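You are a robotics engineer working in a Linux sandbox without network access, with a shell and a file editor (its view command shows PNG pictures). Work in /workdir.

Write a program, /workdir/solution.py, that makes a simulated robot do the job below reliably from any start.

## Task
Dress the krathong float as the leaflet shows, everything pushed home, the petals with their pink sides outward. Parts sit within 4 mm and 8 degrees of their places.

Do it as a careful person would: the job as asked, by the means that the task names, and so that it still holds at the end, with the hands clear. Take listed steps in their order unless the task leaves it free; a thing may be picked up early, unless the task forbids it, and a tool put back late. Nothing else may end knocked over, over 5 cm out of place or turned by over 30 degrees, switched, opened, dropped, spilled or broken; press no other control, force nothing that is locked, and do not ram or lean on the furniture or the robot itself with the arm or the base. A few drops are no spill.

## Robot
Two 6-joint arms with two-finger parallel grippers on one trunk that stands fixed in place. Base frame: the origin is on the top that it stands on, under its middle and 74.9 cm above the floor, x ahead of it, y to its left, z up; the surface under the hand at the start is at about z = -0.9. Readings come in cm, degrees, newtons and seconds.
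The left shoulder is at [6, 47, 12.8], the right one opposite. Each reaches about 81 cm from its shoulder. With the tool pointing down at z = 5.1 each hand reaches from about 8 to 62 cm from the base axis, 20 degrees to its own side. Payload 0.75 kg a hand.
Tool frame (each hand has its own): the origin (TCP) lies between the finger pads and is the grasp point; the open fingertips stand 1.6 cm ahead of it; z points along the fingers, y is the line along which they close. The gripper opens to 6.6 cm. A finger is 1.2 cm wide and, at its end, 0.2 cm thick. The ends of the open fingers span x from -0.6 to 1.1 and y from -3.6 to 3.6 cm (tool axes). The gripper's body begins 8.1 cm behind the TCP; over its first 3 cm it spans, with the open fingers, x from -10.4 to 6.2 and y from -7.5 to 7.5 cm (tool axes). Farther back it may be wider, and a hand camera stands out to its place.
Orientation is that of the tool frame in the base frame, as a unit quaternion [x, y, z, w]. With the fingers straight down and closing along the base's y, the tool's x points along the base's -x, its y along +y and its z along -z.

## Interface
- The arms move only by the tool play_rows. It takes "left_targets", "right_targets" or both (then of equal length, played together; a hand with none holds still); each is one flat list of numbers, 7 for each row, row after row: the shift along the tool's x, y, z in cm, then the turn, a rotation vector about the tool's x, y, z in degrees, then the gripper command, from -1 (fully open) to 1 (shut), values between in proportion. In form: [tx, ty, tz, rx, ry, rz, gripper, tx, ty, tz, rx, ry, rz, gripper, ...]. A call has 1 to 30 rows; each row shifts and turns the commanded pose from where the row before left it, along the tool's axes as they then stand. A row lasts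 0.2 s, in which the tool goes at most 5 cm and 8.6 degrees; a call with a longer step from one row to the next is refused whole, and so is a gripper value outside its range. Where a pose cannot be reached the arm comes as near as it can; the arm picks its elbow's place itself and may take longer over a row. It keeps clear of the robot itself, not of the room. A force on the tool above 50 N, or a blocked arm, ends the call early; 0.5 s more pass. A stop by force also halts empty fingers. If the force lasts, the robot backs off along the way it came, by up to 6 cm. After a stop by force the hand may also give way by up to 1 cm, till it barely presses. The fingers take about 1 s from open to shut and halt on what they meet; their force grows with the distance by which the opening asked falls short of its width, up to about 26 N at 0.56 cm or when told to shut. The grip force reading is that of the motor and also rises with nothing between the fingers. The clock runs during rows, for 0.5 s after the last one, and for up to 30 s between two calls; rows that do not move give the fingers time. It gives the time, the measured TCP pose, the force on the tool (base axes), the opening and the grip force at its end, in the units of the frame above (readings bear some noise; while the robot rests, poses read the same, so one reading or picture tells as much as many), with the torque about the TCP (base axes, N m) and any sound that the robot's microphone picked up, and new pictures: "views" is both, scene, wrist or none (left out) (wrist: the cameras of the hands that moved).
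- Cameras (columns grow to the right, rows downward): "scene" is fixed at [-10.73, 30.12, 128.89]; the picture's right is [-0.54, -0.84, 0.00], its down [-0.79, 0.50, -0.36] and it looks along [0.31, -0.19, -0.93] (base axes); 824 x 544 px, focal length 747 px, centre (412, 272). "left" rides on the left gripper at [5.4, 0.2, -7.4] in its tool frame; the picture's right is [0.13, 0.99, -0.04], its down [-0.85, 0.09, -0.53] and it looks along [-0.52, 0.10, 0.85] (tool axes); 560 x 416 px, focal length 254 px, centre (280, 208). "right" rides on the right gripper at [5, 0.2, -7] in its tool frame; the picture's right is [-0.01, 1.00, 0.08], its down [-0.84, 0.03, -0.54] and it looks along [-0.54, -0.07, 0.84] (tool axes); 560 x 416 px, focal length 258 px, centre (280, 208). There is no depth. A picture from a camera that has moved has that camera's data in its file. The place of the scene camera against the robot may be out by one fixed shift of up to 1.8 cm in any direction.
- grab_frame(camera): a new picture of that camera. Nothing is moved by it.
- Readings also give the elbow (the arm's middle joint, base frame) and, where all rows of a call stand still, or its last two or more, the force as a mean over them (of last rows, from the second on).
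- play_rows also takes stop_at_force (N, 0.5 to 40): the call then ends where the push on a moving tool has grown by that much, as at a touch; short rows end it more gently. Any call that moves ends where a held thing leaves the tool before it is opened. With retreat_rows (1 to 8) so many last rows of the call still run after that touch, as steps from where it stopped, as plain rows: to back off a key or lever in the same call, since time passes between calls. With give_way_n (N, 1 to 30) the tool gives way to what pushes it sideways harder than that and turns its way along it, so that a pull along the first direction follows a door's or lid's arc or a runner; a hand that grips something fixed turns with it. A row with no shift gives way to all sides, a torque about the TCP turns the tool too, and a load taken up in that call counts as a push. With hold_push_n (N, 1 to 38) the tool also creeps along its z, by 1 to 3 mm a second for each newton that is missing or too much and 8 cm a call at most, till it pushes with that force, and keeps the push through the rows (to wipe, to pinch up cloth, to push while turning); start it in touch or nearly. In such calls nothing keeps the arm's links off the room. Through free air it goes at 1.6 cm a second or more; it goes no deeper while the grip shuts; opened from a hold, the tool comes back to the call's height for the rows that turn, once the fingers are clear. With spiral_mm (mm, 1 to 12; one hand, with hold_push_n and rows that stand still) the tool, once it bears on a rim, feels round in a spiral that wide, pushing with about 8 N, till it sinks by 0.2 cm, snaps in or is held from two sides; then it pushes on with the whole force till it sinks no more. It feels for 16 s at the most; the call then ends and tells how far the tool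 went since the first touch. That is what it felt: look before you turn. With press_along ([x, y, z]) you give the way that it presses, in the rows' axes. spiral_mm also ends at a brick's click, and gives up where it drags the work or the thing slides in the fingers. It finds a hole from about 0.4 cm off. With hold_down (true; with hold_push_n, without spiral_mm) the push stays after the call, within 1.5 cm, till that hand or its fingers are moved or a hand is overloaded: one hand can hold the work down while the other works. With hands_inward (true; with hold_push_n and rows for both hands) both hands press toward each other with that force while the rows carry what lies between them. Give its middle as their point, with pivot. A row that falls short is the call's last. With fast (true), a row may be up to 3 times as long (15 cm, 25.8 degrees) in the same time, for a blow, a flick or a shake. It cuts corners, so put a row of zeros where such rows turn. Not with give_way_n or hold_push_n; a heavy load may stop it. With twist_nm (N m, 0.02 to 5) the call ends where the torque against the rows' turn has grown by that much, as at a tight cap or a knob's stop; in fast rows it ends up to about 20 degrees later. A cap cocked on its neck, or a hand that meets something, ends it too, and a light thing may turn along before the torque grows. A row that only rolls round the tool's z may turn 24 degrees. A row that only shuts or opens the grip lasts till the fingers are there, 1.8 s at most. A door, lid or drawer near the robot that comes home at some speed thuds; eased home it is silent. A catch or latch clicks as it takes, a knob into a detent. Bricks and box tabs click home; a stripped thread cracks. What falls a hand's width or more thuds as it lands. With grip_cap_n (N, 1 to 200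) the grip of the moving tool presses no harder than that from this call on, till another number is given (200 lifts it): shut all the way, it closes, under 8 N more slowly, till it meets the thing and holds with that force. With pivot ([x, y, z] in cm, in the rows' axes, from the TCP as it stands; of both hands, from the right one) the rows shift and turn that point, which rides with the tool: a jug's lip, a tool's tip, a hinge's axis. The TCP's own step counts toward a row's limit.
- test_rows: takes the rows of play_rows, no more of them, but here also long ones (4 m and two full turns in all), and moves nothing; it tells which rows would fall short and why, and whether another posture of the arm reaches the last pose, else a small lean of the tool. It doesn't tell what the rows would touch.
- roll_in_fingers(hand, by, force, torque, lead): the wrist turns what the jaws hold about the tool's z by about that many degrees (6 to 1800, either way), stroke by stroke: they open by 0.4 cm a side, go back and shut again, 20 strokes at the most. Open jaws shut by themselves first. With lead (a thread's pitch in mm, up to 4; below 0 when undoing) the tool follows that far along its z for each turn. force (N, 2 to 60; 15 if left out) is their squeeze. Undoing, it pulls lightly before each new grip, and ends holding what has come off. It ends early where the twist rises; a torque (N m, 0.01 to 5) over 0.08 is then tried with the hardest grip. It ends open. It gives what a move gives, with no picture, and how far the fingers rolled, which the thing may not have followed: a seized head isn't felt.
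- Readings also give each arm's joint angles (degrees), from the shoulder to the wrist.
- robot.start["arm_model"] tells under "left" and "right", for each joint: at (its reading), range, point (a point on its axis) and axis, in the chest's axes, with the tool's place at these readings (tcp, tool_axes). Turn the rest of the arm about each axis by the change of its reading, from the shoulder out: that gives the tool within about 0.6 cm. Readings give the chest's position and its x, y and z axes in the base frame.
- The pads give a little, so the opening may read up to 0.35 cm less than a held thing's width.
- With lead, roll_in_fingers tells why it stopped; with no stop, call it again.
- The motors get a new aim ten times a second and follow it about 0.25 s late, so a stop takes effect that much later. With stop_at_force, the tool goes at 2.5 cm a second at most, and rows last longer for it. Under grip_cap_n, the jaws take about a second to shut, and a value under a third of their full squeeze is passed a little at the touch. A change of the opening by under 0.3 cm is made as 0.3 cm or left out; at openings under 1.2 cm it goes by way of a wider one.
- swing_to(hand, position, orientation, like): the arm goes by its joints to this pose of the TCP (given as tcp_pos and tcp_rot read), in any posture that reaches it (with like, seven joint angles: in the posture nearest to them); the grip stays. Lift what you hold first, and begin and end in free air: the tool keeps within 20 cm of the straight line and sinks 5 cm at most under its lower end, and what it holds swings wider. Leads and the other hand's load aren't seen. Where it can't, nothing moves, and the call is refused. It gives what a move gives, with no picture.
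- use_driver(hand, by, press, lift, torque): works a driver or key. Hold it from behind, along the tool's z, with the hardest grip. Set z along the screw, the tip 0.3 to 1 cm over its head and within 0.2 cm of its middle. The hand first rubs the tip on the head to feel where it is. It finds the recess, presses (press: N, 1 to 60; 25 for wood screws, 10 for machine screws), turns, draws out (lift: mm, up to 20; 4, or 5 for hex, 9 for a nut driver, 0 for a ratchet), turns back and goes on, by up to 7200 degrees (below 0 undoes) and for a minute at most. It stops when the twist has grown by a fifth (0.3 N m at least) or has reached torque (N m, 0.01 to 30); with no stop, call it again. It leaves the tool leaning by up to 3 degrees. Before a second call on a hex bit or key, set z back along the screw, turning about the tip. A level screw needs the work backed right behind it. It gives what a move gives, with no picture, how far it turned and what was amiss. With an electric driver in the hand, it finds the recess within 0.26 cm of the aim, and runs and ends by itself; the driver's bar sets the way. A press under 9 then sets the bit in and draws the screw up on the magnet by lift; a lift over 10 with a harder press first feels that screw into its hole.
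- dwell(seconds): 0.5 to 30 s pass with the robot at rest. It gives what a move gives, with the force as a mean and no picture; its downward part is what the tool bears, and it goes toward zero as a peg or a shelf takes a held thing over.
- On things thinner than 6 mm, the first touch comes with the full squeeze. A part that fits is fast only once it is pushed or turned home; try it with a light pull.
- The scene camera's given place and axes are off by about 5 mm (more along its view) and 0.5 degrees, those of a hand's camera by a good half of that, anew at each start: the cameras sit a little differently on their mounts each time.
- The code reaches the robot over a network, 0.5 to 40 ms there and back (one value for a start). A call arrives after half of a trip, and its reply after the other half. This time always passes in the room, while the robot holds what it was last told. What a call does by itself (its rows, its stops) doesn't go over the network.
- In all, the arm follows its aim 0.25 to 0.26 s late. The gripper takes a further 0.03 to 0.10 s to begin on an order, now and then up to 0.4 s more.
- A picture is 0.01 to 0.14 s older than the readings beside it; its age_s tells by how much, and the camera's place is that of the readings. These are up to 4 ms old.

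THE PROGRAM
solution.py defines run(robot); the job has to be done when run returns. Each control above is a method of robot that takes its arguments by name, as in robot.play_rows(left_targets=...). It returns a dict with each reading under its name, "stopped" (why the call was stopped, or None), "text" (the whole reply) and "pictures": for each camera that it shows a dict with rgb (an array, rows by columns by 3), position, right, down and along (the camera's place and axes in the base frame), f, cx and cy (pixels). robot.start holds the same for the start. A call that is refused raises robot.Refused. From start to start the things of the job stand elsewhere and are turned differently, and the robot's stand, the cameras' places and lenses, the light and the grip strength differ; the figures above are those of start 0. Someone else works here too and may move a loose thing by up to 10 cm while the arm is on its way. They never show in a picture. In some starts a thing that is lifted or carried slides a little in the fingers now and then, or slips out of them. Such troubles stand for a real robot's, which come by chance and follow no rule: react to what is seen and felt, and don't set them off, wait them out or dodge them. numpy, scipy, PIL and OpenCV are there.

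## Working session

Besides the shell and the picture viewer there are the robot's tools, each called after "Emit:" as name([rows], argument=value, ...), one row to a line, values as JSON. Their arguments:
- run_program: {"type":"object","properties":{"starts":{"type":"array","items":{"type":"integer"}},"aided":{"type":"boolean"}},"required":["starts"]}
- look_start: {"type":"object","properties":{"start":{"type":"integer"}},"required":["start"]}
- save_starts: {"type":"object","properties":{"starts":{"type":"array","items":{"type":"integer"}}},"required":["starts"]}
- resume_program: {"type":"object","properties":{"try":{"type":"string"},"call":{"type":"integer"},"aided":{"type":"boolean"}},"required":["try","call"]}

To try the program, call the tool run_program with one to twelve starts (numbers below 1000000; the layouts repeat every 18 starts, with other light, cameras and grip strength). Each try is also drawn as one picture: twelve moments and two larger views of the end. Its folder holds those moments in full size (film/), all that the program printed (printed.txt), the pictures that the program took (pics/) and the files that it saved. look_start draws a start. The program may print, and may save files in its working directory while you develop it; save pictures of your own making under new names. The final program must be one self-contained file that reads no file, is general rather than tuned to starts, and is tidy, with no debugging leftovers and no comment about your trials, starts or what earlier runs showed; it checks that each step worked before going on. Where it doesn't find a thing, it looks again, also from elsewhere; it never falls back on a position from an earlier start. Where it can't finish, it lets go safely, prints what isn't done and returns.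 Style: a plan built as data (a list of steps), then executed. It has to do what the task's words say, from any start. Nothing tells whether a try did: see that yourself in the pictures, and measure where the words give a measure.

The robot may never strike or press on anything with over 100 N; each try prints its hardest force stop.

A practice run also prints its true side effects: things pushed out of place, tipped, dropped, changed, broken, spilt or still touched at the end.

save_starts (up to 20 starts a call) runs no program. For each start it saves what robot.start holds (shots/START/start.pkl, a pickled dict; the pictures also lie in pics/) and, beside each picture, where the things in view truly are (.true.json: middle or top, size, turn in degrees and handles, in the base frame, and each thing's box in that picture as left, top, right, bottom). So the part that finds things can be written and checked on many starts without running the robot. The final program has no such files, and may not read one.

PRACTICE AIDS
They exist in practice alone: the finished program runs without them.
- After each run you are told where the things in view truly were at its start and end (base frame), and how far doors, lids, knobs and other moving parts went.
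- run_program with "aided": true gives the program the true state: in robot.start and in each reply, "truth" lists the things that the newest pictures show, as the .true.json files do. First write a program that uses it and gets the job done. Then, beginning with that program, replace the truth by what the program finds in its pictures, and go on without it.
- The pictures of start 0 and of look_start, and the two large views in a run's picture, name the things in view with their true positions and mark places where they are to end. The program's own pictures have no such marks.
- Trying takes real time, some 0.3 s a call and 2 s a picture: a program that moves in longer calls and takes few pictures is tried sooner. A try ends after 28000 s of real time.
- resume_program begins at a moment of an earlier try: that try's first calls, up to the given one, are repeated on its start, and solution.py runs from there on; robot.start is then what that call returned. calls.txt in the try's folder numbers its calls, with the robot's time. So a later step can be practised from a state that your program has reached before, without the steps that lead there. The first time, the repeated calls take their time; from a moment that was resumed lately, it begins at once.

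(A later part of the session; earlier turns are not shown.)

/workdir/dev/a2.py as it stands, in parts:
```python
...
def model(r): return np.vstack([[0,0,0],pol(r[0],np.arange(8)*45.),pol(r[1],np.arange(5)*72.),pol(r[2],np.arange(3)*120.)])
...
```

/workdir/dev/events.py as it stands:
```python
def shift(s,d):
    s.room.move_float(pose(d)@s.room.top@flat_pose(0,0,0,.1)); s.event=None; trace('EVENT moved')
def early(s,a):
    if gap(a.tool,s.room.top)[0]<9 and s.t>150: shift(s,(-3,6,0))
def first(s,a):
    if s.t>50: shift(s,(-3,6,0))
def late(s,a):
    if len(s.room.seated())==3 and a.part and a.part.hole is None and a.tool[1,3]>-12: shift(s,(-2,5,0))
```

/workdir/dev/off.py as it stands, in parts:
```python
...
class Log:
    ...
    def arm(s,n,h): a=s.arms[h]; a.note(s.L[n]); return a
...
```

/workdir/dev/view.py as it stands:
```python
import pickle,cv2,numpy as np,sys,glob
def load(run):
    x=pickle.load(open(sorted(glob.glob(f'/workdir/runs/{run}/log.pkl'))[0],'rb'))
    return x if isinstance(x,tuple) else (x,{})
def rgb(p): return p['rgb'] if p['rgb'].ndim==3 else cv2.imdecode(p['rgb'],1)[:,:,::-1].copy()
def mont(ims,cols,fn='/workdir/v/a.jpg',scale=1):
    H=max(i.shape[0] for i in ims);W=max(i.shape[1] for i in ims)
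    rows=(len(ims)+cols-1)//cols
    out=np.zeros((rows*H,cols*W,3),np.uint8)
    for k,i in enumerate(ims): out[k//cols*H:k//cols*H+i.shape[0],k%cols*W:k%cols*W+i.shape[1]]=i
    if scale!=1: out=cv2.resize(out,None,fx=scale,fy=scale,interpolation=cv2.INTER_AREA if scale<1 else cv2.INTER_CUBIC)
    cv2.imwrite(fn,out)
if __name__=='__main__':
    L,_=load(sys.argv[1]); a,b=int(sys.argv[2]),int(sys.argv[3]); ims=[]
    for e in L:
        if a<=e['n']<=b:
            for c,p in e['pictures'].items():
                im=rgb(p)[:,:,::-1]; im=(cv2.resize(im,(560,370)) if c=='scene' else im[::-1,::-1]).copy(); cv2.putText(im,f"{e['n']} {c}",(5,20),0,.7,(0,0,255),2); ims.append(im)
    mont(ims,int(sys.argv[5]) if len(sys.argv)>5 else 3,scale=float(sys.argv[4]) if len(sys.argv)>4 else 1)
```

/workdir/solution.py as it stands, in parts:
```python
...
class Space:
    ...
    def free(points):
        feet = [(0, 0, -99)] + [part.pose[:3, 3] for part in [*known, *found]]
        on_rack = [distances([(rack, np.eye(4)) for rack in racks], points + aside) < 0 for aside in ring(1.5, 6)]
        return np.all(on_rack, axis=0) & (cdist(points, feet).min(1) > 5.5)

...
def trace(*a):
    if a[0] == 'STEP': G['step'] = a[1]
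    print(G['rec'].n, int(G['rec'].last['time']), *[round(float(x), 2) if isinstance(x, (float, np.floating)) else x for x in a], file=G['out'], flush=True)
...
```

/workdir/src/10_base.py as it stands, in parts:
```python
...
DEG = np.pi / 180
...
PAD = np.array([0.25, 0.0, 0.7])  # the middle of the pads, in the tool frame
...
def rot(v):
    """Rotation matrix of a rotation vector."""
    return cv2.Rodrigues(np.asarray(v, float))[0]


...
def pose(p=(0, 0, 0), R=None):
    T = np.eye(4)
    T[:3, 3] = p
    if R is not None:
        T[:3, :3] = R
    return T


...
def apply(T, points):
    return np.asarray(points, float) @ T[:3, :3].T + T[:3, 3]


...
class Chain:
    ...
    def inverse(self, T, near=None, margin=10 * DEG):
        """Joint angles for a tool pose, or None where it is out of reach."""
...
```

```bash
cd /workdir; cat dev/rec.py | head -90; cat build.py; ls runs/033_start801467; cat src/10_base.py | sed -n 95,200p
```

```text
import pickle, time as _time
np.set_printoptions(suppress=True, precision=2, linewidth=200)
class Rec:
    """development only: records every call"""
    def __init__(s, robot):
        s.r = robot; s.start = robot.start; s.Refused = robot.Refused; s.log = []; s.n = 0; s.truth = {}; s.last=robot.start
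        s.keep('start', {}, robot.start)
    def keep(s, name, kw, r):
        d = {k: v for k, v in r.items() if k != 'pictures'}; d['call'] = name; d['kw'] = kw; d['n'] = s.n
        d['pictures'] = {c: {k: (cv2.imencode('.png', np.asarray(v)[:, :, ::-1])[1] if k == 'rgb' else v) for k, v in p.items()} for c, p in r.get('pictures', {}).items()}
        s.log.append(d); s.last = r
    def __getattr__(s, name):
        def f(**kw):
            r = getattr(s.r, name)(**kw); s.n += 1; s.keep(name, kw, r)
            if r.get('stopped'): print('   STOP', s.n, r['stopped'])
            for l in r['text'].split('\n'):
                if not l.startswith(('time:','left_','right_','chest ','right joints','left joints','taken','every row')): print('   NOTE',s.n,l[:200])
            return r
        return f
    def save(s, /, **extra):
        pickle.dump((s.log, extra), open('log.pkl', 'wb'))
import sys,glob,re
dev='dev' in sys.argv
parts=[open(f).read().strip('\n') for f in sorted(glob.glob('/workdir/src/*.py'))]
s='\n\n\n'.join(parts)+'\n'
if dev:
    s=s.replace('def run(robot):','def main(robot):')+open('/workdir/dev/hook.py').read()
    for f in sys.argv[2:]: s+=open(f).read()
else: s=''.join(l for l in s.splitlines(True) if not l.rstrip().endswith('#D'))
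open('/workdir/solution.py','w').write(s); compile(s,'solution.py','exec'); print(len(s.splitlines()),'lines')
calls.txt
film
film.png
log.pkl
pics
printed.txt
solution.py
trace.txt


def tool_axes(heading, lean=0.0, roll=0.0):
    """Fingers down, swung by lean toward the heading, then rolled about themselves."""
    return rot(UP * heading) @ rot([0, -lean, 0]) @ np.diag([-1.0, 1.0, -1.0]) @ rot(UP * roll)


def ring(radius, count):
    a = np.arange(count) * 2 * np.pi / count
    return radius * np.c_[np.cos(a), np.sin(a), 0 * a]


# ---------------------------------------------------------------- kinematics

def overhang(q):
    """How far the upper arm leans outward or back from its base, where no camera has looked."""
    return -30 * np.sin(q[1]) * max(np.sin(q[0]), 0.65)


class Chain:
    """One arm's joints, from the model that the robot gives."""

    def __init__(self, model, chest):
        self.at = np.array(model["at"])[JOINTS] * DEG
        self.limits = np.array(model["range"])[JOINTS] * DEG
        self.points = np.array(model["point"])[JOINTS] + chest
        self.axes = unit(np.array(model["axis"])[JOINTS])
        axes = Rotation.from_matrix(np.array(model["tool_axes"]).T).as_matrix()
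        self.tool = pose(np.array(model["tcp"]) + chest, axes)
        self.shoulder = self.points[1]

    def bent(self, errors):
        """This chain with each joint's zero turned and its seat shifted and tilted, a row of seven for each."""
        chain, W = copy.deepcopy(self), np.eye(4)
        for i, (point, axis, error) in enumerate(zip(self.points, self.axes, errors)):
            W = W @ pose(point + error[1:4], rot(error[4:]) @ rot(axis * error[0])) @ pose(-point)
            chain.points[i], chain.axes[i] = apply(W, point), W[:3, :3] @ axis
        chain.tool = W @ self.tool
        return chain

    def frames(self, q):
        """Tool pose, and a point and the axis of each joint."""
        R, t = np.eye(3), np.zeros(3)
        points, axes = np.empty((6, 3)), np.empty((6, 3))
        for i in range(6):
            points[i], axes[i] = R @ self.points[i] + t, R @ self.axes[i]
            R = R @ rot(self.axes[i] * (q[i] - self.at[i]))
            t = points[i] - R @ self.points[i]
        return pose(t, R) @ self.tool, points, axes

    def forward(self, q):
        return self.frames(q)[0]

    def jacobian(self, q, point=(0, 0, 0)):
        T, points, axes = self.frames(q)
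        return T, np.vstack([np.cross(axes, apply(T, point) - points).T, axes.T])

    def heading(self, p):
        return bearing(p - self.shoulder)

    def seed(self, T):
        """Joint angles near the usual elbow-up posture for a tool pose."""
        q = np.array([0, 15, 85, 0, 65, 0]) * DEG
        turn = wrap(self.heading(apply(T, WRIST)) - self.heading(self.points[4]))
        q[0] = self.at[0] + turn * self.axes[0][2]
        S, _, axes = self.frames(q)
        D = S[:3, :3].T @ T[:3, :3]
        q[5] = np.arctan2(D[1, 0] - D[0, 1], D[0, 0] + D[1, 1]) * np.sign(axes[5] @ S[:3, 2])
        return q

    def stretch(self, T):
        """How far the wrist is from the shoulder at a tool pose."""
        return np.linalg.norm(apply(T, WRIST) - self.shoulder)

    def allows(self, q, margin):
        """Whether the joints keep a margin from their limits, the wrist is bent and the elbow is tucked in."""
        room = np.minimum(q - self.limits[:, 0], self.limits[:, 1] - q) * [1, 1, 1, 1, 1, 2]
        return room.min() > margin and q[4] > 7 * DEG + margin and overhang(q) < 20 - 20 * margin

    def inverse(self, T, near=None, margin=10 * DEG):
        """Joint angles for a tool pose, or None where it is out of reach."""
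        if self.stretch(T) > 60 - 6 * margin:
            return None
        q = self.seed(T) if near is None else np.array(near)
        for _ in range(25):
            S, J = self.jacobian(q)
            miss = np.r_[T[:3, 3] - S[:3, 3], 20 * rotvec(T[:3, :3] @ S[:3, :3].T)]
            if np.abs(miss).max() < 2e-3:
                q[5] = wrap(q[5]) if near is None else q[5]
                return q if self.allows(q, margin) else None
            J[3:] *= 20
            step = np.linalg.solve(J.T @ J + 0.05 * np.eye(6), J.T @ miss)
            q += step * min(1.0, 0.5 / np.abs(step).max())
        return None

    def line(self, q, goal):
        """Joint angles along the straight way from a posture to a tool pose, or None where it can't be gone."""
        T = self.forward(q)
        length, angle = gap(T, goal)
        count = int(max(length / 2.0, angle / (6 * DEG))) + 1
        path = [q]
        for i in range(count):
            path.append(self.inverse(between(T, goal, (i + 1) / count), path[-1], 2.5 * DEG))
            if path[-1] is None or np.abs(path[-1] - path[-2]).max() > 30 * DEG:
                return None
        return path[1:]
```

```bash
cd /workdir && cat dev/hook.py; cat > dev/aims.py <<'E'
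exec(open('/workdir/dev/off.py').read())
def aims_of(lg,h):
    a=lg.arms[h]; T=None; out={}
    for e in lg.L:
        kw=e['kw']
        if e['call']=='swing_to' and kw['hand']==h:
            T=pose(kw['position'],Rotation.from_quat(kw['orientation']).as_matrix())
        elif e['call']=='play_rows' and h+'_targets' in kw and T is not None:
            for r in np.reshape(kw[h+'_targets'],(-1,7)): T=T@pose(r[:3],rot(r[3:6]*DEG))
        out[e['n']]=T
    return out
if __name__=='__main__':
    lg=Log(sys.argv[1]); h=sys.argv[2]; A=aims_of(lg,h)
    for rng in sys.argv[3:]:
        lo,hi=map(int,rng.split('-')); p0=None
        for n in range(lo,hi+1):
            a=lg.arm(n,h); aim=a.model.inverse(A[n],a.q,0)
            st=[e for e in lg.L[:n+1] if 'state' in e][-1]['state']; hold=st['holds'][h][1]; tip=PAD if hold is None else hold[:3,3]
            p=apply(a.tool,tip); p0=p if p0 is None else p0
            print(n,'q',a.q/DEG,'lag',(a.q-aim)/DEG,'tip',p-p0,a.force,lg.L[n][h+'_wrist_torque'])
        print()
E
python dev/aims.py 033_start801467 left 1031-1041 1082-1092 505-517
```

```text
import pickle, traceback, time as _time
np.set_printoptions(suppress=True, precision=2, linewidth=250, legacy='1.25')
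G = dict(rec=None, job=None, out=None, kept=[])
class Rec:
    def __init__(s, robot):
        s.r = robot; s.start = robot.start; s.Refused = robot.Refused; s.log = []; s.n = 0; s.keep('start', {}, robot.start)
    def keep(s, name, kw, r):
        d = {k: v for k, v in r.items() if k != 'pictures'}; d['call'] = name; d['kw'] = kw; d['n'] = s.n
        d['pictures'] = {c: {k: (cv2.imencode('.png', np.asarray(v)[:, :, ::-1])[1] if k == 'rgb' else v) for k, v in p.items()} for c, p in r.get('pictures', {}).items()}
        for c, p in r.get('pictures', {}).items(): G[c] = s.n
        if d['pictures'] and G['job'] and G['job'].room:
            j = G['job']; d['state'] = dict(top=j.room.top, s=j.room.scale, errors={a.hand: a.errors for a in j.arms}, holds={a.hand: (a.kind and a.kind.name, a.hold) for a in j.arms}, parts=[(p.kind.name, p.pose, p.hole) for p in j.room.parts], fixtures={k: f.corners for k, f in j.room.fixtures.items()}, step=G.get('step'))
        s.log.append(d); s.last = r
    def __getattr__(s, name):
        def f(**kw):
            r = getattr(s.r, name)(**kw); s.n += 1; s.keep(name, kw, r)
            if r.get('stopped'): trace('STOP', r['stopped'])
            for l in r['text'].split('\n'):
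                if l and not l.startswith(('time:','left_','right_','chest ','right joints','left joints','taken','every row','hardest press','stops so far')): trace('NOTE', l[:200])
            return r
        return f
def trace(*a):
    if a[0] == 'STEP': G['step'] = a[1]
    print(G['rec'].n, int(G['rec'].last['time']), *[round(float(x), 2) if isinstance(x, (float, np.floating)) else x for x in a], file=G['out'], flush=True)
def keep(tag, shots, solids, T, floor=-99):
    G['kept'].append((tag, [(G[s.arm.hand], s.arm.hand) for s in shots], solids[0].tint, T, floor))
def expose(job): G['job'] = job
def run(robot):
    G.update(rec=None, job=None, kept=[]); G['rec'] = robot = Rec(robot); G['out'] = open('trace.txt', 'w'); t0 = _time.time()
    try: main(robot)
    except Exception: trace('CRASH', traceback.format_exc()); print(traceback.format_exc()[-300:])
    finally:
        trace('END', _time.time() - t0, _time.process_time()); pickle.dump((robot.log, dict(errors={a.hand: a.errors for a in G['job'].arms}, kept=G['kept'])), open('log.pkl', 'wb'))
1031 q [ 69.96  41.81  55.18 -31.01  70.16  75.73] lag [ 0.16  0.96 -1.3   0.51  0.86 -0.45] tip [0. 0. 0.] [ 0.8 -4.2  4.1] [0.24, 0.12, 0.13]
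1032 q [ 69.96  41.83  57.3  -31.31  68.9   76.51] lag [ 0.26  1.2  -0.7   0.38  0.59 -0.31] tip [-0.13  0.36 -1.17] [ 2.3 -6.7  3. ] [0.26, 0.1, 0.14]
1033 q [ 69.84  41.83  57.7  -31.33  67.99  76.83] lag [ 0.25  0.9  -0.94  0.49  0.71 -0.45] tip [-0.02  0.21 -1.36] [ 1.1 -4.2  3.2] [0.22, 0.14, 0.1]
1034 q [ 69.8   41.87  58.51 -31.52  67.2   77.39] lag [ 0.24  0.76 -0.82  0.44  0.57 -0.36] tip [ 0.01  0.25 -1.81] [ 0.5 -3.4  3.7] [0.21, 0.09, 0.14]
1035 q [ 69.77  42.13  59.31 -31.79  66.21  78.03] lag [ 0.22  0.73 -0.64  0.35  0.27 -0.26] tip [ 0.04  0.24 -2.47] [ 0.6 -3.3  3.7] [0.23, 0.12, 0.17]
1036 q [ 69.75  42.23  59.58 -32.    65.78  78.32] lag [ 0.19  0.7  -0.83  0.25  0.25 -0.32] tip [ 0.1   0.21 -2.66] [ 0.7 -6.2  6.2] [0.23, 0.16, 0.13]
1037 q [ 69.94  42.05  60.14 -32.67  65.02  78.81] lag [ 0.31  0.48 -0.84 -0.29 -0.09 -0.25] tip [ 0.11  0.06 -2.66] [  2.8 -11.6  12.1] [0.24, 0.1, 0.15]
1038 q [ 69.83  42.02  60.15 -32.57  65.55  78.41] lag [ 0.2   0.85 -0.35 -0.38 -0.23 -0.11] tip [ 0.15  0.33 -2.67] [-2.3  3.5  7.5] [-0.14, -0.06, -0.13]
1039 q [ 69.67  42.    60.04 -32.19  66.04  78.2 ] lag [ 0.03  1.04 -0.2  -0.1  -0.09 -0.04] tip [ 0.16  0.56 -2.68] [-2.7  8.2  3.2] [-0.18, -0.11, -0.16]
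1040 q [ 69.6   41.99  59.89 -31.68  66.7   77.82] lag [-0.03  1.44  0.15  0.22 -0.11  0.13] tip [ 0.04  0.77 -2.7 ] [-3.   8.8 -1.7] [-0.25, -0.17, -0.11]
1041 q [ 69.59  41.94  58.42 -31.1   67.93  76.79] lag [-0.01  1.39 -0.07  0.57  0.27 -0.15] tip [ 0.02  0.63 -1.94] [-4.4 12.6 -2.2] [-0.16, -0.09, -0.09]

1082 q [ 70.48  43.81  55.94 -32.31  69.76  77.6 ] lag [-0.04  0.66 -0.1   0.22 -0.07 -0.04] tip [0. 0. 0.] [ 0.2 -0.5  2.6] [0.24, -0.02, 0.15]
1083 q [ 70.46  43.8   56.28 -32.3   69.74  77.6 ] lag [ 0.05  0.58  0.12  0.17 -0.21  0.18] tip [-0.03  0.15 -0.19] [-0.4 -3.9  3.5] [0.18, 0.01, 0.1]
1084 q [ 70.41  43.83  56.46 -32.19  69.51  77.5 ] lag [ 0.11  0.34  0.14  0.31 -0.2   0.01] tip [-0.04  0.16 -0.34] [ 1.1 -3.5  4.5] [0.26, 0.06, 0.13]
1085 q [ 70.36  43.88  56.62 -32.19  69.21  77.54] lag [ 0.15  0.12  0.13  0.36 -0.23 -0.08] tip [ 0.    0.14 -0.47] [-1.8  1.5  6.6] [0.28, 0.23, 0.15]
1086 q [ 70.47  44.15  56.2  -32.51  69.43  77.58] lag [ 0.33  0.13 -0.46  0.11  0.17 -0.18] tip [ 0.04  0.05 -0.46] [-6.1 12.   6.2] [-0.01, 0.14, -0.08]
1087 q [ 70.45  44.21  56.23 -32.7   69.11  77.6 ] lag [ 0.39  0.09 -0.88 -0.07  0.12 -0.35] tip [ 0.14 -0.04 -0.48] [ -0.3 -10.2  15. ] [0.35, 0.28, 0.1]
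1088 q [ 70.27  44.14  56.3  -32.47  69.59  77.31] lag [ 0.2   0.53 -0.15 -0.05 -0.26  0.05] tip [ 0.19  0.27 -0.51] [-5.9 13.3  3.3] [-0.18, -0.08, -0.14]
1089 q [ 70.11  44.13  56.32 -32.23  70.1   76.98] lag [ 0.03  0.9   0.4   0.05 -0.43  0.26] tip [ 0.21  0.57 -0.57] [-4.6 11.5 -1.2] [-0.24, -0.07, -0.15]
1090 q [ 70.08  44.1   55.1  -31.92  71.29  76.19] lag [-0.1   0.79  0.57  0.15 -0.21  0.15] tip [0.24 0.56 0.07] [-5.7 14.6 -1.2] [-0.24, -0.13, -0.14]
1091 q [ 70.1   44.07  54.59 -31.92  71.62  75.7 ] lag [-0.21  0.79  1.22  0.03 -0.68  0.22] tip [0.27 0.48 0.38] [-3.4 12.3 -2.7] [-0.16, -0.1, -0.12]
1092 q [ 70.75  34.22  62.2  -31.53  73.47  75.39] lag [-0.26  2.87 -0.41  0.27 -0.37  0.15] tip [-1.34  3.11  5.58] [  6.1 -14.1   0.6] [-0.23, -0.13, -0.13]

505 q [44.78 16.12 97.47  9.38 30.38 -7.02] lag [ 0.13  2.38  0.9  -0.51 -0.36  0.59] tip [0. 0. 0.] [-0.1  1.  -6.8] [-0.18, -0.13, 0.04]
506 q [44.77 16.94 97.46 10.11 29.3  -7.6 ] lag [ 0.16  0.29 -0.26 -0.56  0.53  0.76] tip [ 0.15 -0.31 -0.53] [ 1.3 -1.   3. ] [0.18, 0.21, -0.06]
507 q [44.78 17.1  98.46 10.51 28.09 -8.09] lag [ 0.24  0.26 -0.06 -0.35  0.22  0.52] tip [ 0.01 -0.22 -1.1 ] [ 1.7 -2.2  3.9] [0.2, 0.18, -0.08]
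508 q [44.76 17.61 98.76 11.1  27.24 -8.81] lag [ 0.33  0.37 -0.22  0.02  0.18  0.12] tip [ 0.02 -0.32 -1.59] [ 1.6 -2.8  3.5] [0.18, 0.22, -0.06]
509 q [44.53 17.91 99.55 11.8  26.2  -9.71] lag [ 0.25  0.34 -0.03  0.45 -0.02 -0.36] tip [ 0.03 -0.13 -2.18] [ 1.1 -2.4  3.5] [0.21, 0.19, -0.08]
510 q [44.53 18.54 99.58 10.46 25.97 -8.52] lag [ 0.28  0.52 -0.29 -1.05  0.44  1.03] tip [ 0.19  0.09 -2.76] [ 0.3 -0.1  3.5] [0.18, 0.22, -0.03]
511 q [44.62 18.86 99.59 10.41 25.29 -8.4 ] lag [ 0.13  0.44 -0.39 -0.98  0.29  0.88] tip [ 0.28 -0.07 -2.94] [ 1.  -0.1  5.4] [0.2, 0.22, -0.05]
512 q [44.78 18.84 99.82 10.77 24.69 -8.43] lag [ 0.09  0.25 -0.63 -0.58  0.3   0.69] tip [ 0.2  -0.27 -2.94] [ 2.1 -1.8  9.5] [0.3, 0.24, -0.08]
513 q [44.9  18.82 99.88 10.48 24.59 -8.02] lag [ 0.23  0.66 -0.27 -0.77 -0.51  0.99] tip [ 0.16 -0.32 -2.94] [0.3 0.8 3. ] [-0.26, -0.22, 0.04]
514 q [45.02 18.76 99.77 10.02 25.37 -7.51] lag [ 0.37  1.22  0.05 -1.07 -0.7   1.32] tip [-0.04 -0.2  -2.99] [ 1.1 -0.4  1.4] [-0.34, -0.27, 0.02]
515 q [44.96 18.73 99.33 10.58 26.99 -8.32] lag [ 0.38  1.52  0.47 -0.4  -0.19  0.42] tip [-0.34 -0.04 -2.98] [-3.5  2.5 -2.1] [-0.12, -0.22, 0.04]
516 q [44.93 18.71 98.76  9.86 27.12 -7.51] lag [ 0.48  1.75  0.51 -0.98 -0.06  1.02] tip [-0.02 -0.15 -2.61] [-3.7  3.7 -3.3] [-0.17, -0.21, 0.03]
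517 q [44.8  18.71 98.32 10.18 27.79 -7.83] lag [ 0.37  2.24  0.49 -0.64  0.23  0.61] tip [ 0.02 -0.15 -2.45] [-2.8  1.1 -4.7] [-0.13, -0.19, 0.04]
```

```bash
cd /workdir && cp solution.py old/sol033.py && cp -r src old/src033 && cat > dev/s11.py <<'E'
"""entry phase of each attempt"""
import re,glob,sys,numpy as np
def vecs(l): return [np.array(v.split(),float) for v in re.findall(r'\[([^\]]*)\]',l)]
kind=sys.argv[1]; free=[]; n=0
for f in sorted(sum([glob.glob(f'/workdir/runs/{r}_start*/trace.txt') for r in sys.argv[2:]],[])):
    L=open(f).read().splitlines(); seq=None
    for i,l in enumerate(L):
        w=l.split()
        if len(w)<4: continue
        if w[2]=='shift': seq=[]; ent=False; base=None
        elif seq is not None and w[2]=='creep' and not ent:
            v=vecs(l)
            if w[3]=='-0.35' and (seq or (base is not None and base[0]<.5)): seq.append((v[0][2],v[1][2]))
            else: base=(v[0][2],v[1][2]); seq=[]
        elif w[2]=='entered': ent=True
        elif w[2] in('SUNK','MISS'):
            if w[3]==kind and w[2]=='SUNK' and seq:
                n+=1; free.append(base[1])
                if max(s[1] for s in seq)>5.2: print(f.split('/')[-2],w[0],w[4],' '.join('%.2f/%.1f'%s for s in [base]+seq))
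            seq=None
print(n,np.percentile(free,[1,10,50,90,99]))
E
python dev/s11.py petal 026 032 033; for k in marigold incense candle; do echo $k; python dev/s11.py $k 026 032 033; done
```

```text
026_start1020 375 5 0.40/3.4 0.05/3.0 -0.30/3.4 -0.58/5.3 -0.95/3.9
026_start1055 641 2 0.21/3.6 -0.04/5.4 -0.12/5.3 -0.39/3.8 -0.63/6.9 -0.89/6.6
026_start1055 1062 5 0.35/3.2 0.03/4.7 -0.11/5.2 -0.55/5.3 -0.75/5.3
026_start15 535 6 0.38/3.4 0.00/3.1 -0.22/5.6 -0.66/4.2
026_start15 1103 5 0.39/2.9 0.04/3.8 -0.16/7.0 -0.64/3.5 -0.96/4.8
026_start2003 572 3 0.30/4.3 -0.03/4.7 -0.38/5.3 -0.70/4.8
026_start2004 666 8 0.36/3.2 -0.04/3.4 -0.31/5.6 -1.01/3.6
026_start2004 790 1 0.33/1.7 0.20/0.7 0.22/2.0 0.21/1.4 0.03/2.4 0.02/1.6 0.02/5.5 0.01/6.4 -1.48/3.9
026_start2004 854 2 0.40/4.4 0.06/4.8 -0.02/6.7 -0.59/4.3 -0.88/5.5
026_start2007 794 3 0.35/3.7 -0.09/5.4 -0.46/4.6 -0.79/4.5
026_start2007 842 4 0.34/2.7 0.01/5.0 -0.29/4.5 -0.68/5.3
026_start2009 707 3 0.31/1.9 -0.03/3.5 -0.17/5.9 -0.57/4.3 -1.02/3.4
032_start3017 810 6 0.36/2.8 -0.08/4.4 -0.19/6.6 -0.56/4.2 -0.91/3.8
032_start3033 377 5 0.29/4.3 -0.01/5.7 -0.36/4.4 -0.70/4.4
032_start3033 901 4 0.31/2.5 -0.02/5.6 -0.41/4.5 -0.76/4.2
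032_start3046 479 5 0.32/4.1 -0.01/5.5 -0.28/4.3 -0.57/4.7 -0.92/4.1
032_start3046 583 6 0.43/3.7 0.16/4.4 -0.13/5.4 -0.54/3.9 -0.76/4.4
032_start3078 827 3 0.43/3.8 0.12/4.3 -0.10/5.6 -0.45/3.6 -0.90/4.4
033_start233019 390 5 0.32/3.3 0.04/3.4 -0.13/5.9 -0.52/5.0 -0.89/3.6
033_start233019 512 5 0.09/3.4 -0.12/6.2 -0.66/2.7
033_start233019 719 6 0.30/3.0 0.10/2.6 -0.03/2.0 -0.11/5.7 -0.52/4.4 -0.81/4.4
033_start233019 899 2 0.32/3.4 0.02/3.8 -0.29/3.9 -0.66/5.4
033_start459863 658 6 0.41/2.2 0.16/2.9 0.03/6.2 -0.36/3.5 -0.57/4.6 -0.90/4.9
033_start48211 432 3 0.35/3.9 0.08/6.4 -0.36/4.5 -0.61/4.9 -0.97/5.0
033_start512750 449 5 0.43/3.9 0.07/3.1 -0.05/7.3 -0.46/4.2 -0.95/4.4
033_start512750 735 5 0.37/2.9 0.01/2.5 -0.10/6.2 -0.54/3.6 -0.92/3.7
033_start678921 908 5 0.30/3.7 0.01/3.4 -0.17/5.5 -0.70/4.3
033_start745236 408 5 0.31/4.0 0.08/3.5 -0.15/5.3 -0.53/3.3 -0.79/4.1
033_start90377 511 3 0.39/4.1 -0.01/3.6 -0.35/3.9 -0.69/5.3
317 [0.948 2.5   3.7   4.6   5.   ]
marigold
026_start1055 468 13 0.36/3.9 -0.00/3.6 -0.34/5.4 -0.75/4.2
026_start15 198 13 0.33/3.7 -0.06/5.0 -0.30/4.6 -0.64/5.4 -1.03/4.7
026_start15 235 12 0.32/4.8 -0.00/5.0 -0.41/4.3 -0.74/5.9
026_start15 274 11 0.27/4.5 -0.04/5.4 -0.36/5.0 -0.77/4.6
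026_start2004 191 13 0.40/4.6 -0.01/4.5 -0.28/5.4 -0.65/4.0 -0.88/4.7
032_start3058 300 12 0.41/3.8 0.04/5.4 -0.27/4.1 -0.66/3.3
033_start678921 191 13 0.42/4.0 -0.00/5.6 -0.39/4.6 -0.66/4.3
033_start678921 252 12 0.32/4.2 -0.13/4.4 -0.39/6.0 -0.72/4.4
160 [1.808 3.1   3.9   4.6   5.082]
incense
026_start1020 1102 16 0.32/4.3 0.04/4.5 -0.35/5.4 -0.67/4.3
026_start1055 1221 15 0.43/4.2 0.07/4.5 -0.32/2.9 -0.55/4.3 -0.93/5.4
026_start2004 1041 16 0.49/3.8 0.23/1.0 0.09/4.6 -0.33/5.4 -0.64/4.7 -1.05/4.6
032_start3017 1193 16 0.35/4.7 -0.04/5.3 -0.39/4.1 -0.77/4.6
032_start3033 1008 14 0.30/4.2 -0.08/5.4 -0.36/4.5 -0.75/5.2
94 [1.893 2.3   3.5   4.5   4.942]
candle
026_start2001 958 0 0.32/4.7 -0.08/4.4 -0.25/7.6 -0.81/3.7
31 [1.01 2.5  3.8  4.6  4.87]
```

```bash
cd /workdir; cat > dev/s12.py <<'E'
"""after a hit: peak force, drag while easing, tilt after release"""
import re,glob,sys,numpy as np
np.set_printoptions(suppress=True,precision=2,linewidth=200)
def vecs(l): return [np.array(v.split(),float) for v in re.findall(r'\[([^\]]*)\]',l)]
kind=sys.argv[1]; R=[]; P=[]
for f in sorted(sum([glob.glob(f'/workdir/runs/{r}_start*/trace.txt') for r in sys.argv[2:]],[])):
    L=open(f).read().splitlines()
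    for i,l in enumerate(L):
        w=l.split()
        if len(w)>3 and w[2]=='SUNK' and w[3]==kind:
            j=i+1; drag=np.zeros(3)
            while ' creep ' in L[j]: drag+=vecs(L[j])[0]; j+=1
            g=[x for x in L[j:j+4] if ' part ' in x]
            if g and ' creep ' in L[i-1]: R.append([vecs(L[i-1])[1][2],j-i-1,np.hypot(*drag[:2]),*np.abs(vecs(g[0])[1])])
        if len(w)>3 and w[2]=='grip' and kind in ''.join(x for x in L[i-8:i] if ' part ' in x):
            j=i+1; d=0
            while ' creep ' in L[j]:
                v=vecs(L[j])[0]; j+=1
                if v[2]<1.8: d=max(d,np.hypot(*v[:2]))
            g=[x for x in L[j:j+3] if ' gauge '+kind in x]
            if g: P.append([d,*np.abs(vecs(g[0])[1])])
print('peak, steps, drag, rx ry rz',len(R)); print(np.percentile(R,[10,50,90,99,100],axis=0))
print('pick drag, hold change',len(P)); print(np.percentile(P,[10,50,90,99,100],axis=0))
E
python dev/s12.py petal 026 032 033; python dev/s12.py incense 026 032 033;  python dev/s12.py marigold 026 032 033; cat dev/fake.py | head -70
```

```text
peak, steps, drag, rx ry rz 317
[[ 8.    1.    0.01  0.69  0.07  0.09]
 [10.3   2.    0.06  1.7   0.37  0.51]
 [14.44  4.    0.19  3.34  0.86  1.68]
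 [17.54  5.    0.33  4.88  1.42  3.42]
 [18.9   6.    0.57  6.9   1.55  5.83]]
pick drag, hold change 314
[[0.22 0.02 0.03 0.04]
 [0.4  0.08 0.15 0.15]
 [0.52 0.23 0.49 0.3 ]
 [0.65 0.4  0.68 0.46]
 [0.66 0.61 0.98 0.54]]
peak, steps, drag, rx ry rz 94
[[ 7.13  1.    0.    0.19  0.18  0.  ]
 [ 9.25  1.5   0.08  1.06  1.15  0.  ]
 [12.54  2.    0.37  2.19  2.15  0.  ]
 [14.12  3.    0.51  2.58  3.3   0.  ]
 [14.4   3.    0.62  3.5   3.98  0.  ]]
pick drag, hold change 94
[[0.26 0.02 0.   0.05]
 [0.44 0.09 0.03 0.17]
 [0.59 0.21 0.07 0.34]
 [0.64 0.33 0.11 0.57]
 [0.64 0.37 0.11 0.62]]
peak, steps, drag, rx ry rz 160
[[ 8.09  1.    0.01  0.12  0.09  0.  ]
 [ 9.5   3.    0.09  0.57  0.53  0.  ]
 [11.81  4.    0.21  1.31  1.46  0.  ]
 [14.03  5.41  0.3   2.1   2.47  0.  ]
 [15.    6.    0.38  2.98  3.78  0.  ]]
pick drag, hold change 160
[[0.33 0.01 0.   0.05]
 [0.42 0.09 0.04 0.15]
 [0.52 0.2  0.12 0.28]
 [0.57 0.34 0.24 0.44]
 [0.64 0.43 0.26 0.46]]
"""crude offline stand-in: python dev/fake.py LAYOUT [events]"""
import sys,os,json,glob,pickle,time
os.environ['OMP_NUM_THREADS']=os.environ['OPENBLAS_NUM_THREADS']='1'
exec(compile(open('/workdir/solution.py').read(),'/workdir/solution.py','exec'))
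cv2.setNumThreads(1)
COL=dict(green=(30,75,22),orange=(170,70,15),yellow=(200,180,40),pink=(170,80,130),purple=(60,30,80),red=(120,30,35),tan=(170,140,60))
TPL=[('marigold',26.1-19.3j),('marigold',26.8-26.7j),('marigold',27.4-34.2j),('marigold',33.4-22.2j),('marigold',34.1-30.1j),('candle',41.2-25.5j),('incense',48-17j),('incense',48.5-24.7j),('incense',49.5-32.7j)]
def rack_under(parts, room):
    middle, size, angle = cv2.minAreaRect(np.float32([part.pose[:2, 3] for part in parts]))
    corners = cv2.boxPoints((middle, (size[0] + 9, size[1] + 9), angle))
    return Solid([(x, y, z) for x, y in corners for z in (room.table, room.rack_top)])
class FakeRobot:
    class Refused(Exception): pass
    def __init__(s,n,event=None):
        s.start=st=pickle.load(open(f'/workdir/shots/{n%18}/start.pkl','rb')); s.rng=rng=np.random.default_rng(n); s.t=0; s.event=event; s.hits=set()
        A={}
        for f in glob.glob(f'/workdir/shots/{n%18}/pics/*.true.json'):
            for x in json.load(open(f))['things']: A[(x['name'],tuple(x['centre']))]=x
        A=list(A.values()); fl=[t for t in A if 'float' in t['name']][0]
        s.room=room=Room(flat_pose(*fl['centre'][:2],fl['foot_top_z'][1],(fl['yaw']+90)*DEG),fl['size'][0]/20); z=room.rack_top-room.depth
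        P=[t for t in A if 'petal' in t['name']]; pp=[complex(*t['centre'][:2]) for t in P]; yaw=(P[0]['yaw']+90)*DEG; yaw+=np.pi*(np.cos(yaw)>0)
        if len(pp)<8:
            u=np.array(pp)/np.exp(1j*yaw); g=np.array([x+1j*y for x in np.linspace(u.real.min(),u.real.max(),4) for y in (u.imag.min(),u.imag.max())]); pp=list(g*np.exp(1j*yaw))
        L=[Part(room.kinds['petal'],flat_pose(p.real,p.imag,z,yaw)@pose((-.45,0,0))) for p in pp]
        seen=[(k,complex(*t['centre'][:2])) for t in A for k in('marigold','candle','incense') if k in t['name']]; T=np.array([p for _,p in TPL])
        cands=[(T-T[i])*np.exp(1j*a*DEG)+seen[0][1] for i in range(9) for a in range(-40,41)]
        T=min(cands,key=lambda c:sum(min(abs(p-x) for (kk,_),x in zip(TPL,c) if kk==k) for k,p in seen))
        R=[Part(room.kinds[k],flat_pose(p.real,p.imag,z,0)) for (k,_),p in zip(TPL,T)]
        room.parts=L+R; room.fixtures.update(left=rack_under(L,room),right=rack_under(R,room))
        s.leaf=pose(room.top[:3,3]*[1,1,0]+[rng.uniform(11,15),0,room.table],rot(UP*rng.uniform(-4,10)*DEG)@rot([0,30*DEG,0])); s.leafc=apply(s.leaf,[(0,20,30),(0,-20,30),(0,-20,0),(0,20,0)])
        room.fixtures['ahead']=Solid(np.vstack([s.leafc,s.leafc+[1,0,0]]))
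        s.tex=np.full((600,800,3),220,np.uint8)
        for _ in range(300): cv2.putText(s.tex,chr(rng.integers(65,90)),(int(rng.integers(0,780)),int(rng.integers(20,600))),0,1.2,(40,40,40),3)
        s.arms={h:Arm(s,h) for h in HANDS}
        for a in s.arms.values(): a.assume(rng.normal(0,.7,49)*ERROR_SPREAD); a.cmd=a.model.forward(a.q); a.qc=a.q.copy(); a.part=None
    def draw(s,a):
        C=a.tool@a.lens; Ci=inv(C); K=2; im=np.full((416*K,560*K,3),(190,170,140),np.uint8)
        def poly(P,col):
            l=apply(Ci,P)
            if l[:,2].max()<1: return
            if l[:,2].min()<1:
                A,B=l[l[:,2]>=1],l[l[:,2]<1]; l=np.vstack([A]+[p+(B-p)*((1-p[2])/(B[:,2:]-p[2])) for p in A])
            px=(l[:,:2]/l[:,2:]*a.f+[280,208])*K-.5; c=px.mean(0); px-=.5*unit(px-c+1e-9); cv2.fillConvexPoly(im,cv2.convexHull((px*16).round().astype(np.int32)),col,cv2.LINE_8,4)
        M=np.array([[a.f*K,0,280*K],[0,a.f*K,208*K],[0,0,1]])@(Ci@s.leaf)[:3]@np.array([[0,0,0],[-.05,0,20],[0,-.05,30],[0,0,1]])
        cv2.warpPerspective(s.tex,M,(560*K,416*K),im,borderMode=cv2.BORDER_TRANSPARENT)
        r=s.room
        for h in HANDS: poly(r.fixtures[h].corners,(170,120,70))
        poly(apply(r.top,r.float.corners),COL['green']); poly(apply(r.top,ring(9.8*r.scale,48)),(170,200,150))
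        for i,k in enumerate(HOLE_KINDS): poly(apply(r.mouth(i),[(x,y,0) for x in(-.19,.19) for y in(-.56,.56)] if k=='petal' else ring(np.sqrt(HOLE_AREAS[i]/np.pi)*r.scale,16)),(15,25,12))
        items=[(so,p.pose,COL[so.tint]) for p in r.parts for so in p.kind.solids]+[(so,T,(15,15,15)) for b in s.arms.values() for so,T in finger_solids(b.tool,b.width)]
        for so,T,c in sorted(items,key=lambda i:-np.linalg.norm(apply(i[1],i[0].middle)-C[:3,3])): poly(apply(T,so.corners),c)
        im=np.clip(cv2.resize(im,(560,416),interpolation=cv2.INTER_AREA)+s.rng.normal(0,2,(416,560,3)),0,255).astype(np.uint8)
        C=a.model.forward(a.q)@a.mount
        return dict(rgb=im,position=C[:3,3],right=C[:3,0],down=C[:3,1],along=C[:3,2],f=a.focal,cx=280.,cy=208.)
    def reply(s,pics=(),text=''):
        r=dict(stopped=None,text=text,time=s.t,pictures={h:s.draw(s.arms[h]) for h in pics})
        for h,a in s.arms.items():
            T=a.model.forward(a.q); r.update({h+'_tcp_pos':T[:3,3],h+'_tcp_rot':Rotation.from_matrix(T[:3,:3]).as_quat(),h+'_grip_width':a.width,h+'_contact_force':[0,0,getattr(a,'fz',0)],h+'_joint angles':np.insert(a.q,2,0)/DEG})
        return r
    def hole(s,p,T):
        return next((i for i in p.kind.holes if np.linalg.norm((s.room.mouth(i)-T)[:2,3])<.14),None)
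    def step(s,a):
        s.t+=.2; r=s.room; c=a.qc+np.array([0,1.2*a.load(a.qc),.45,0,0,0])*DEG; b=a.band(a.qc); before=a.tool; a.q=np.clip(a.q,c-b,c+b); p=a.part; a.fz=3.5
        if p:
            T=a.tool@a.hold; z=r.top[2,3]
            if np.linalg.norm((T-r.top)[:2,3])<10 and T[2,3]<z:
                if p.hole is None and p.pose[2,3]>z-.01: p.hole=s.hole(p,T)
                lift=z-(0 if p.hole is None else r.depth)-T[2,3]
                if lift>0: a.q=a.chain.inverse(raised(a.tool,lift),a.q,-.1); a.fz+=9*lift
            else: p.hole=None
```

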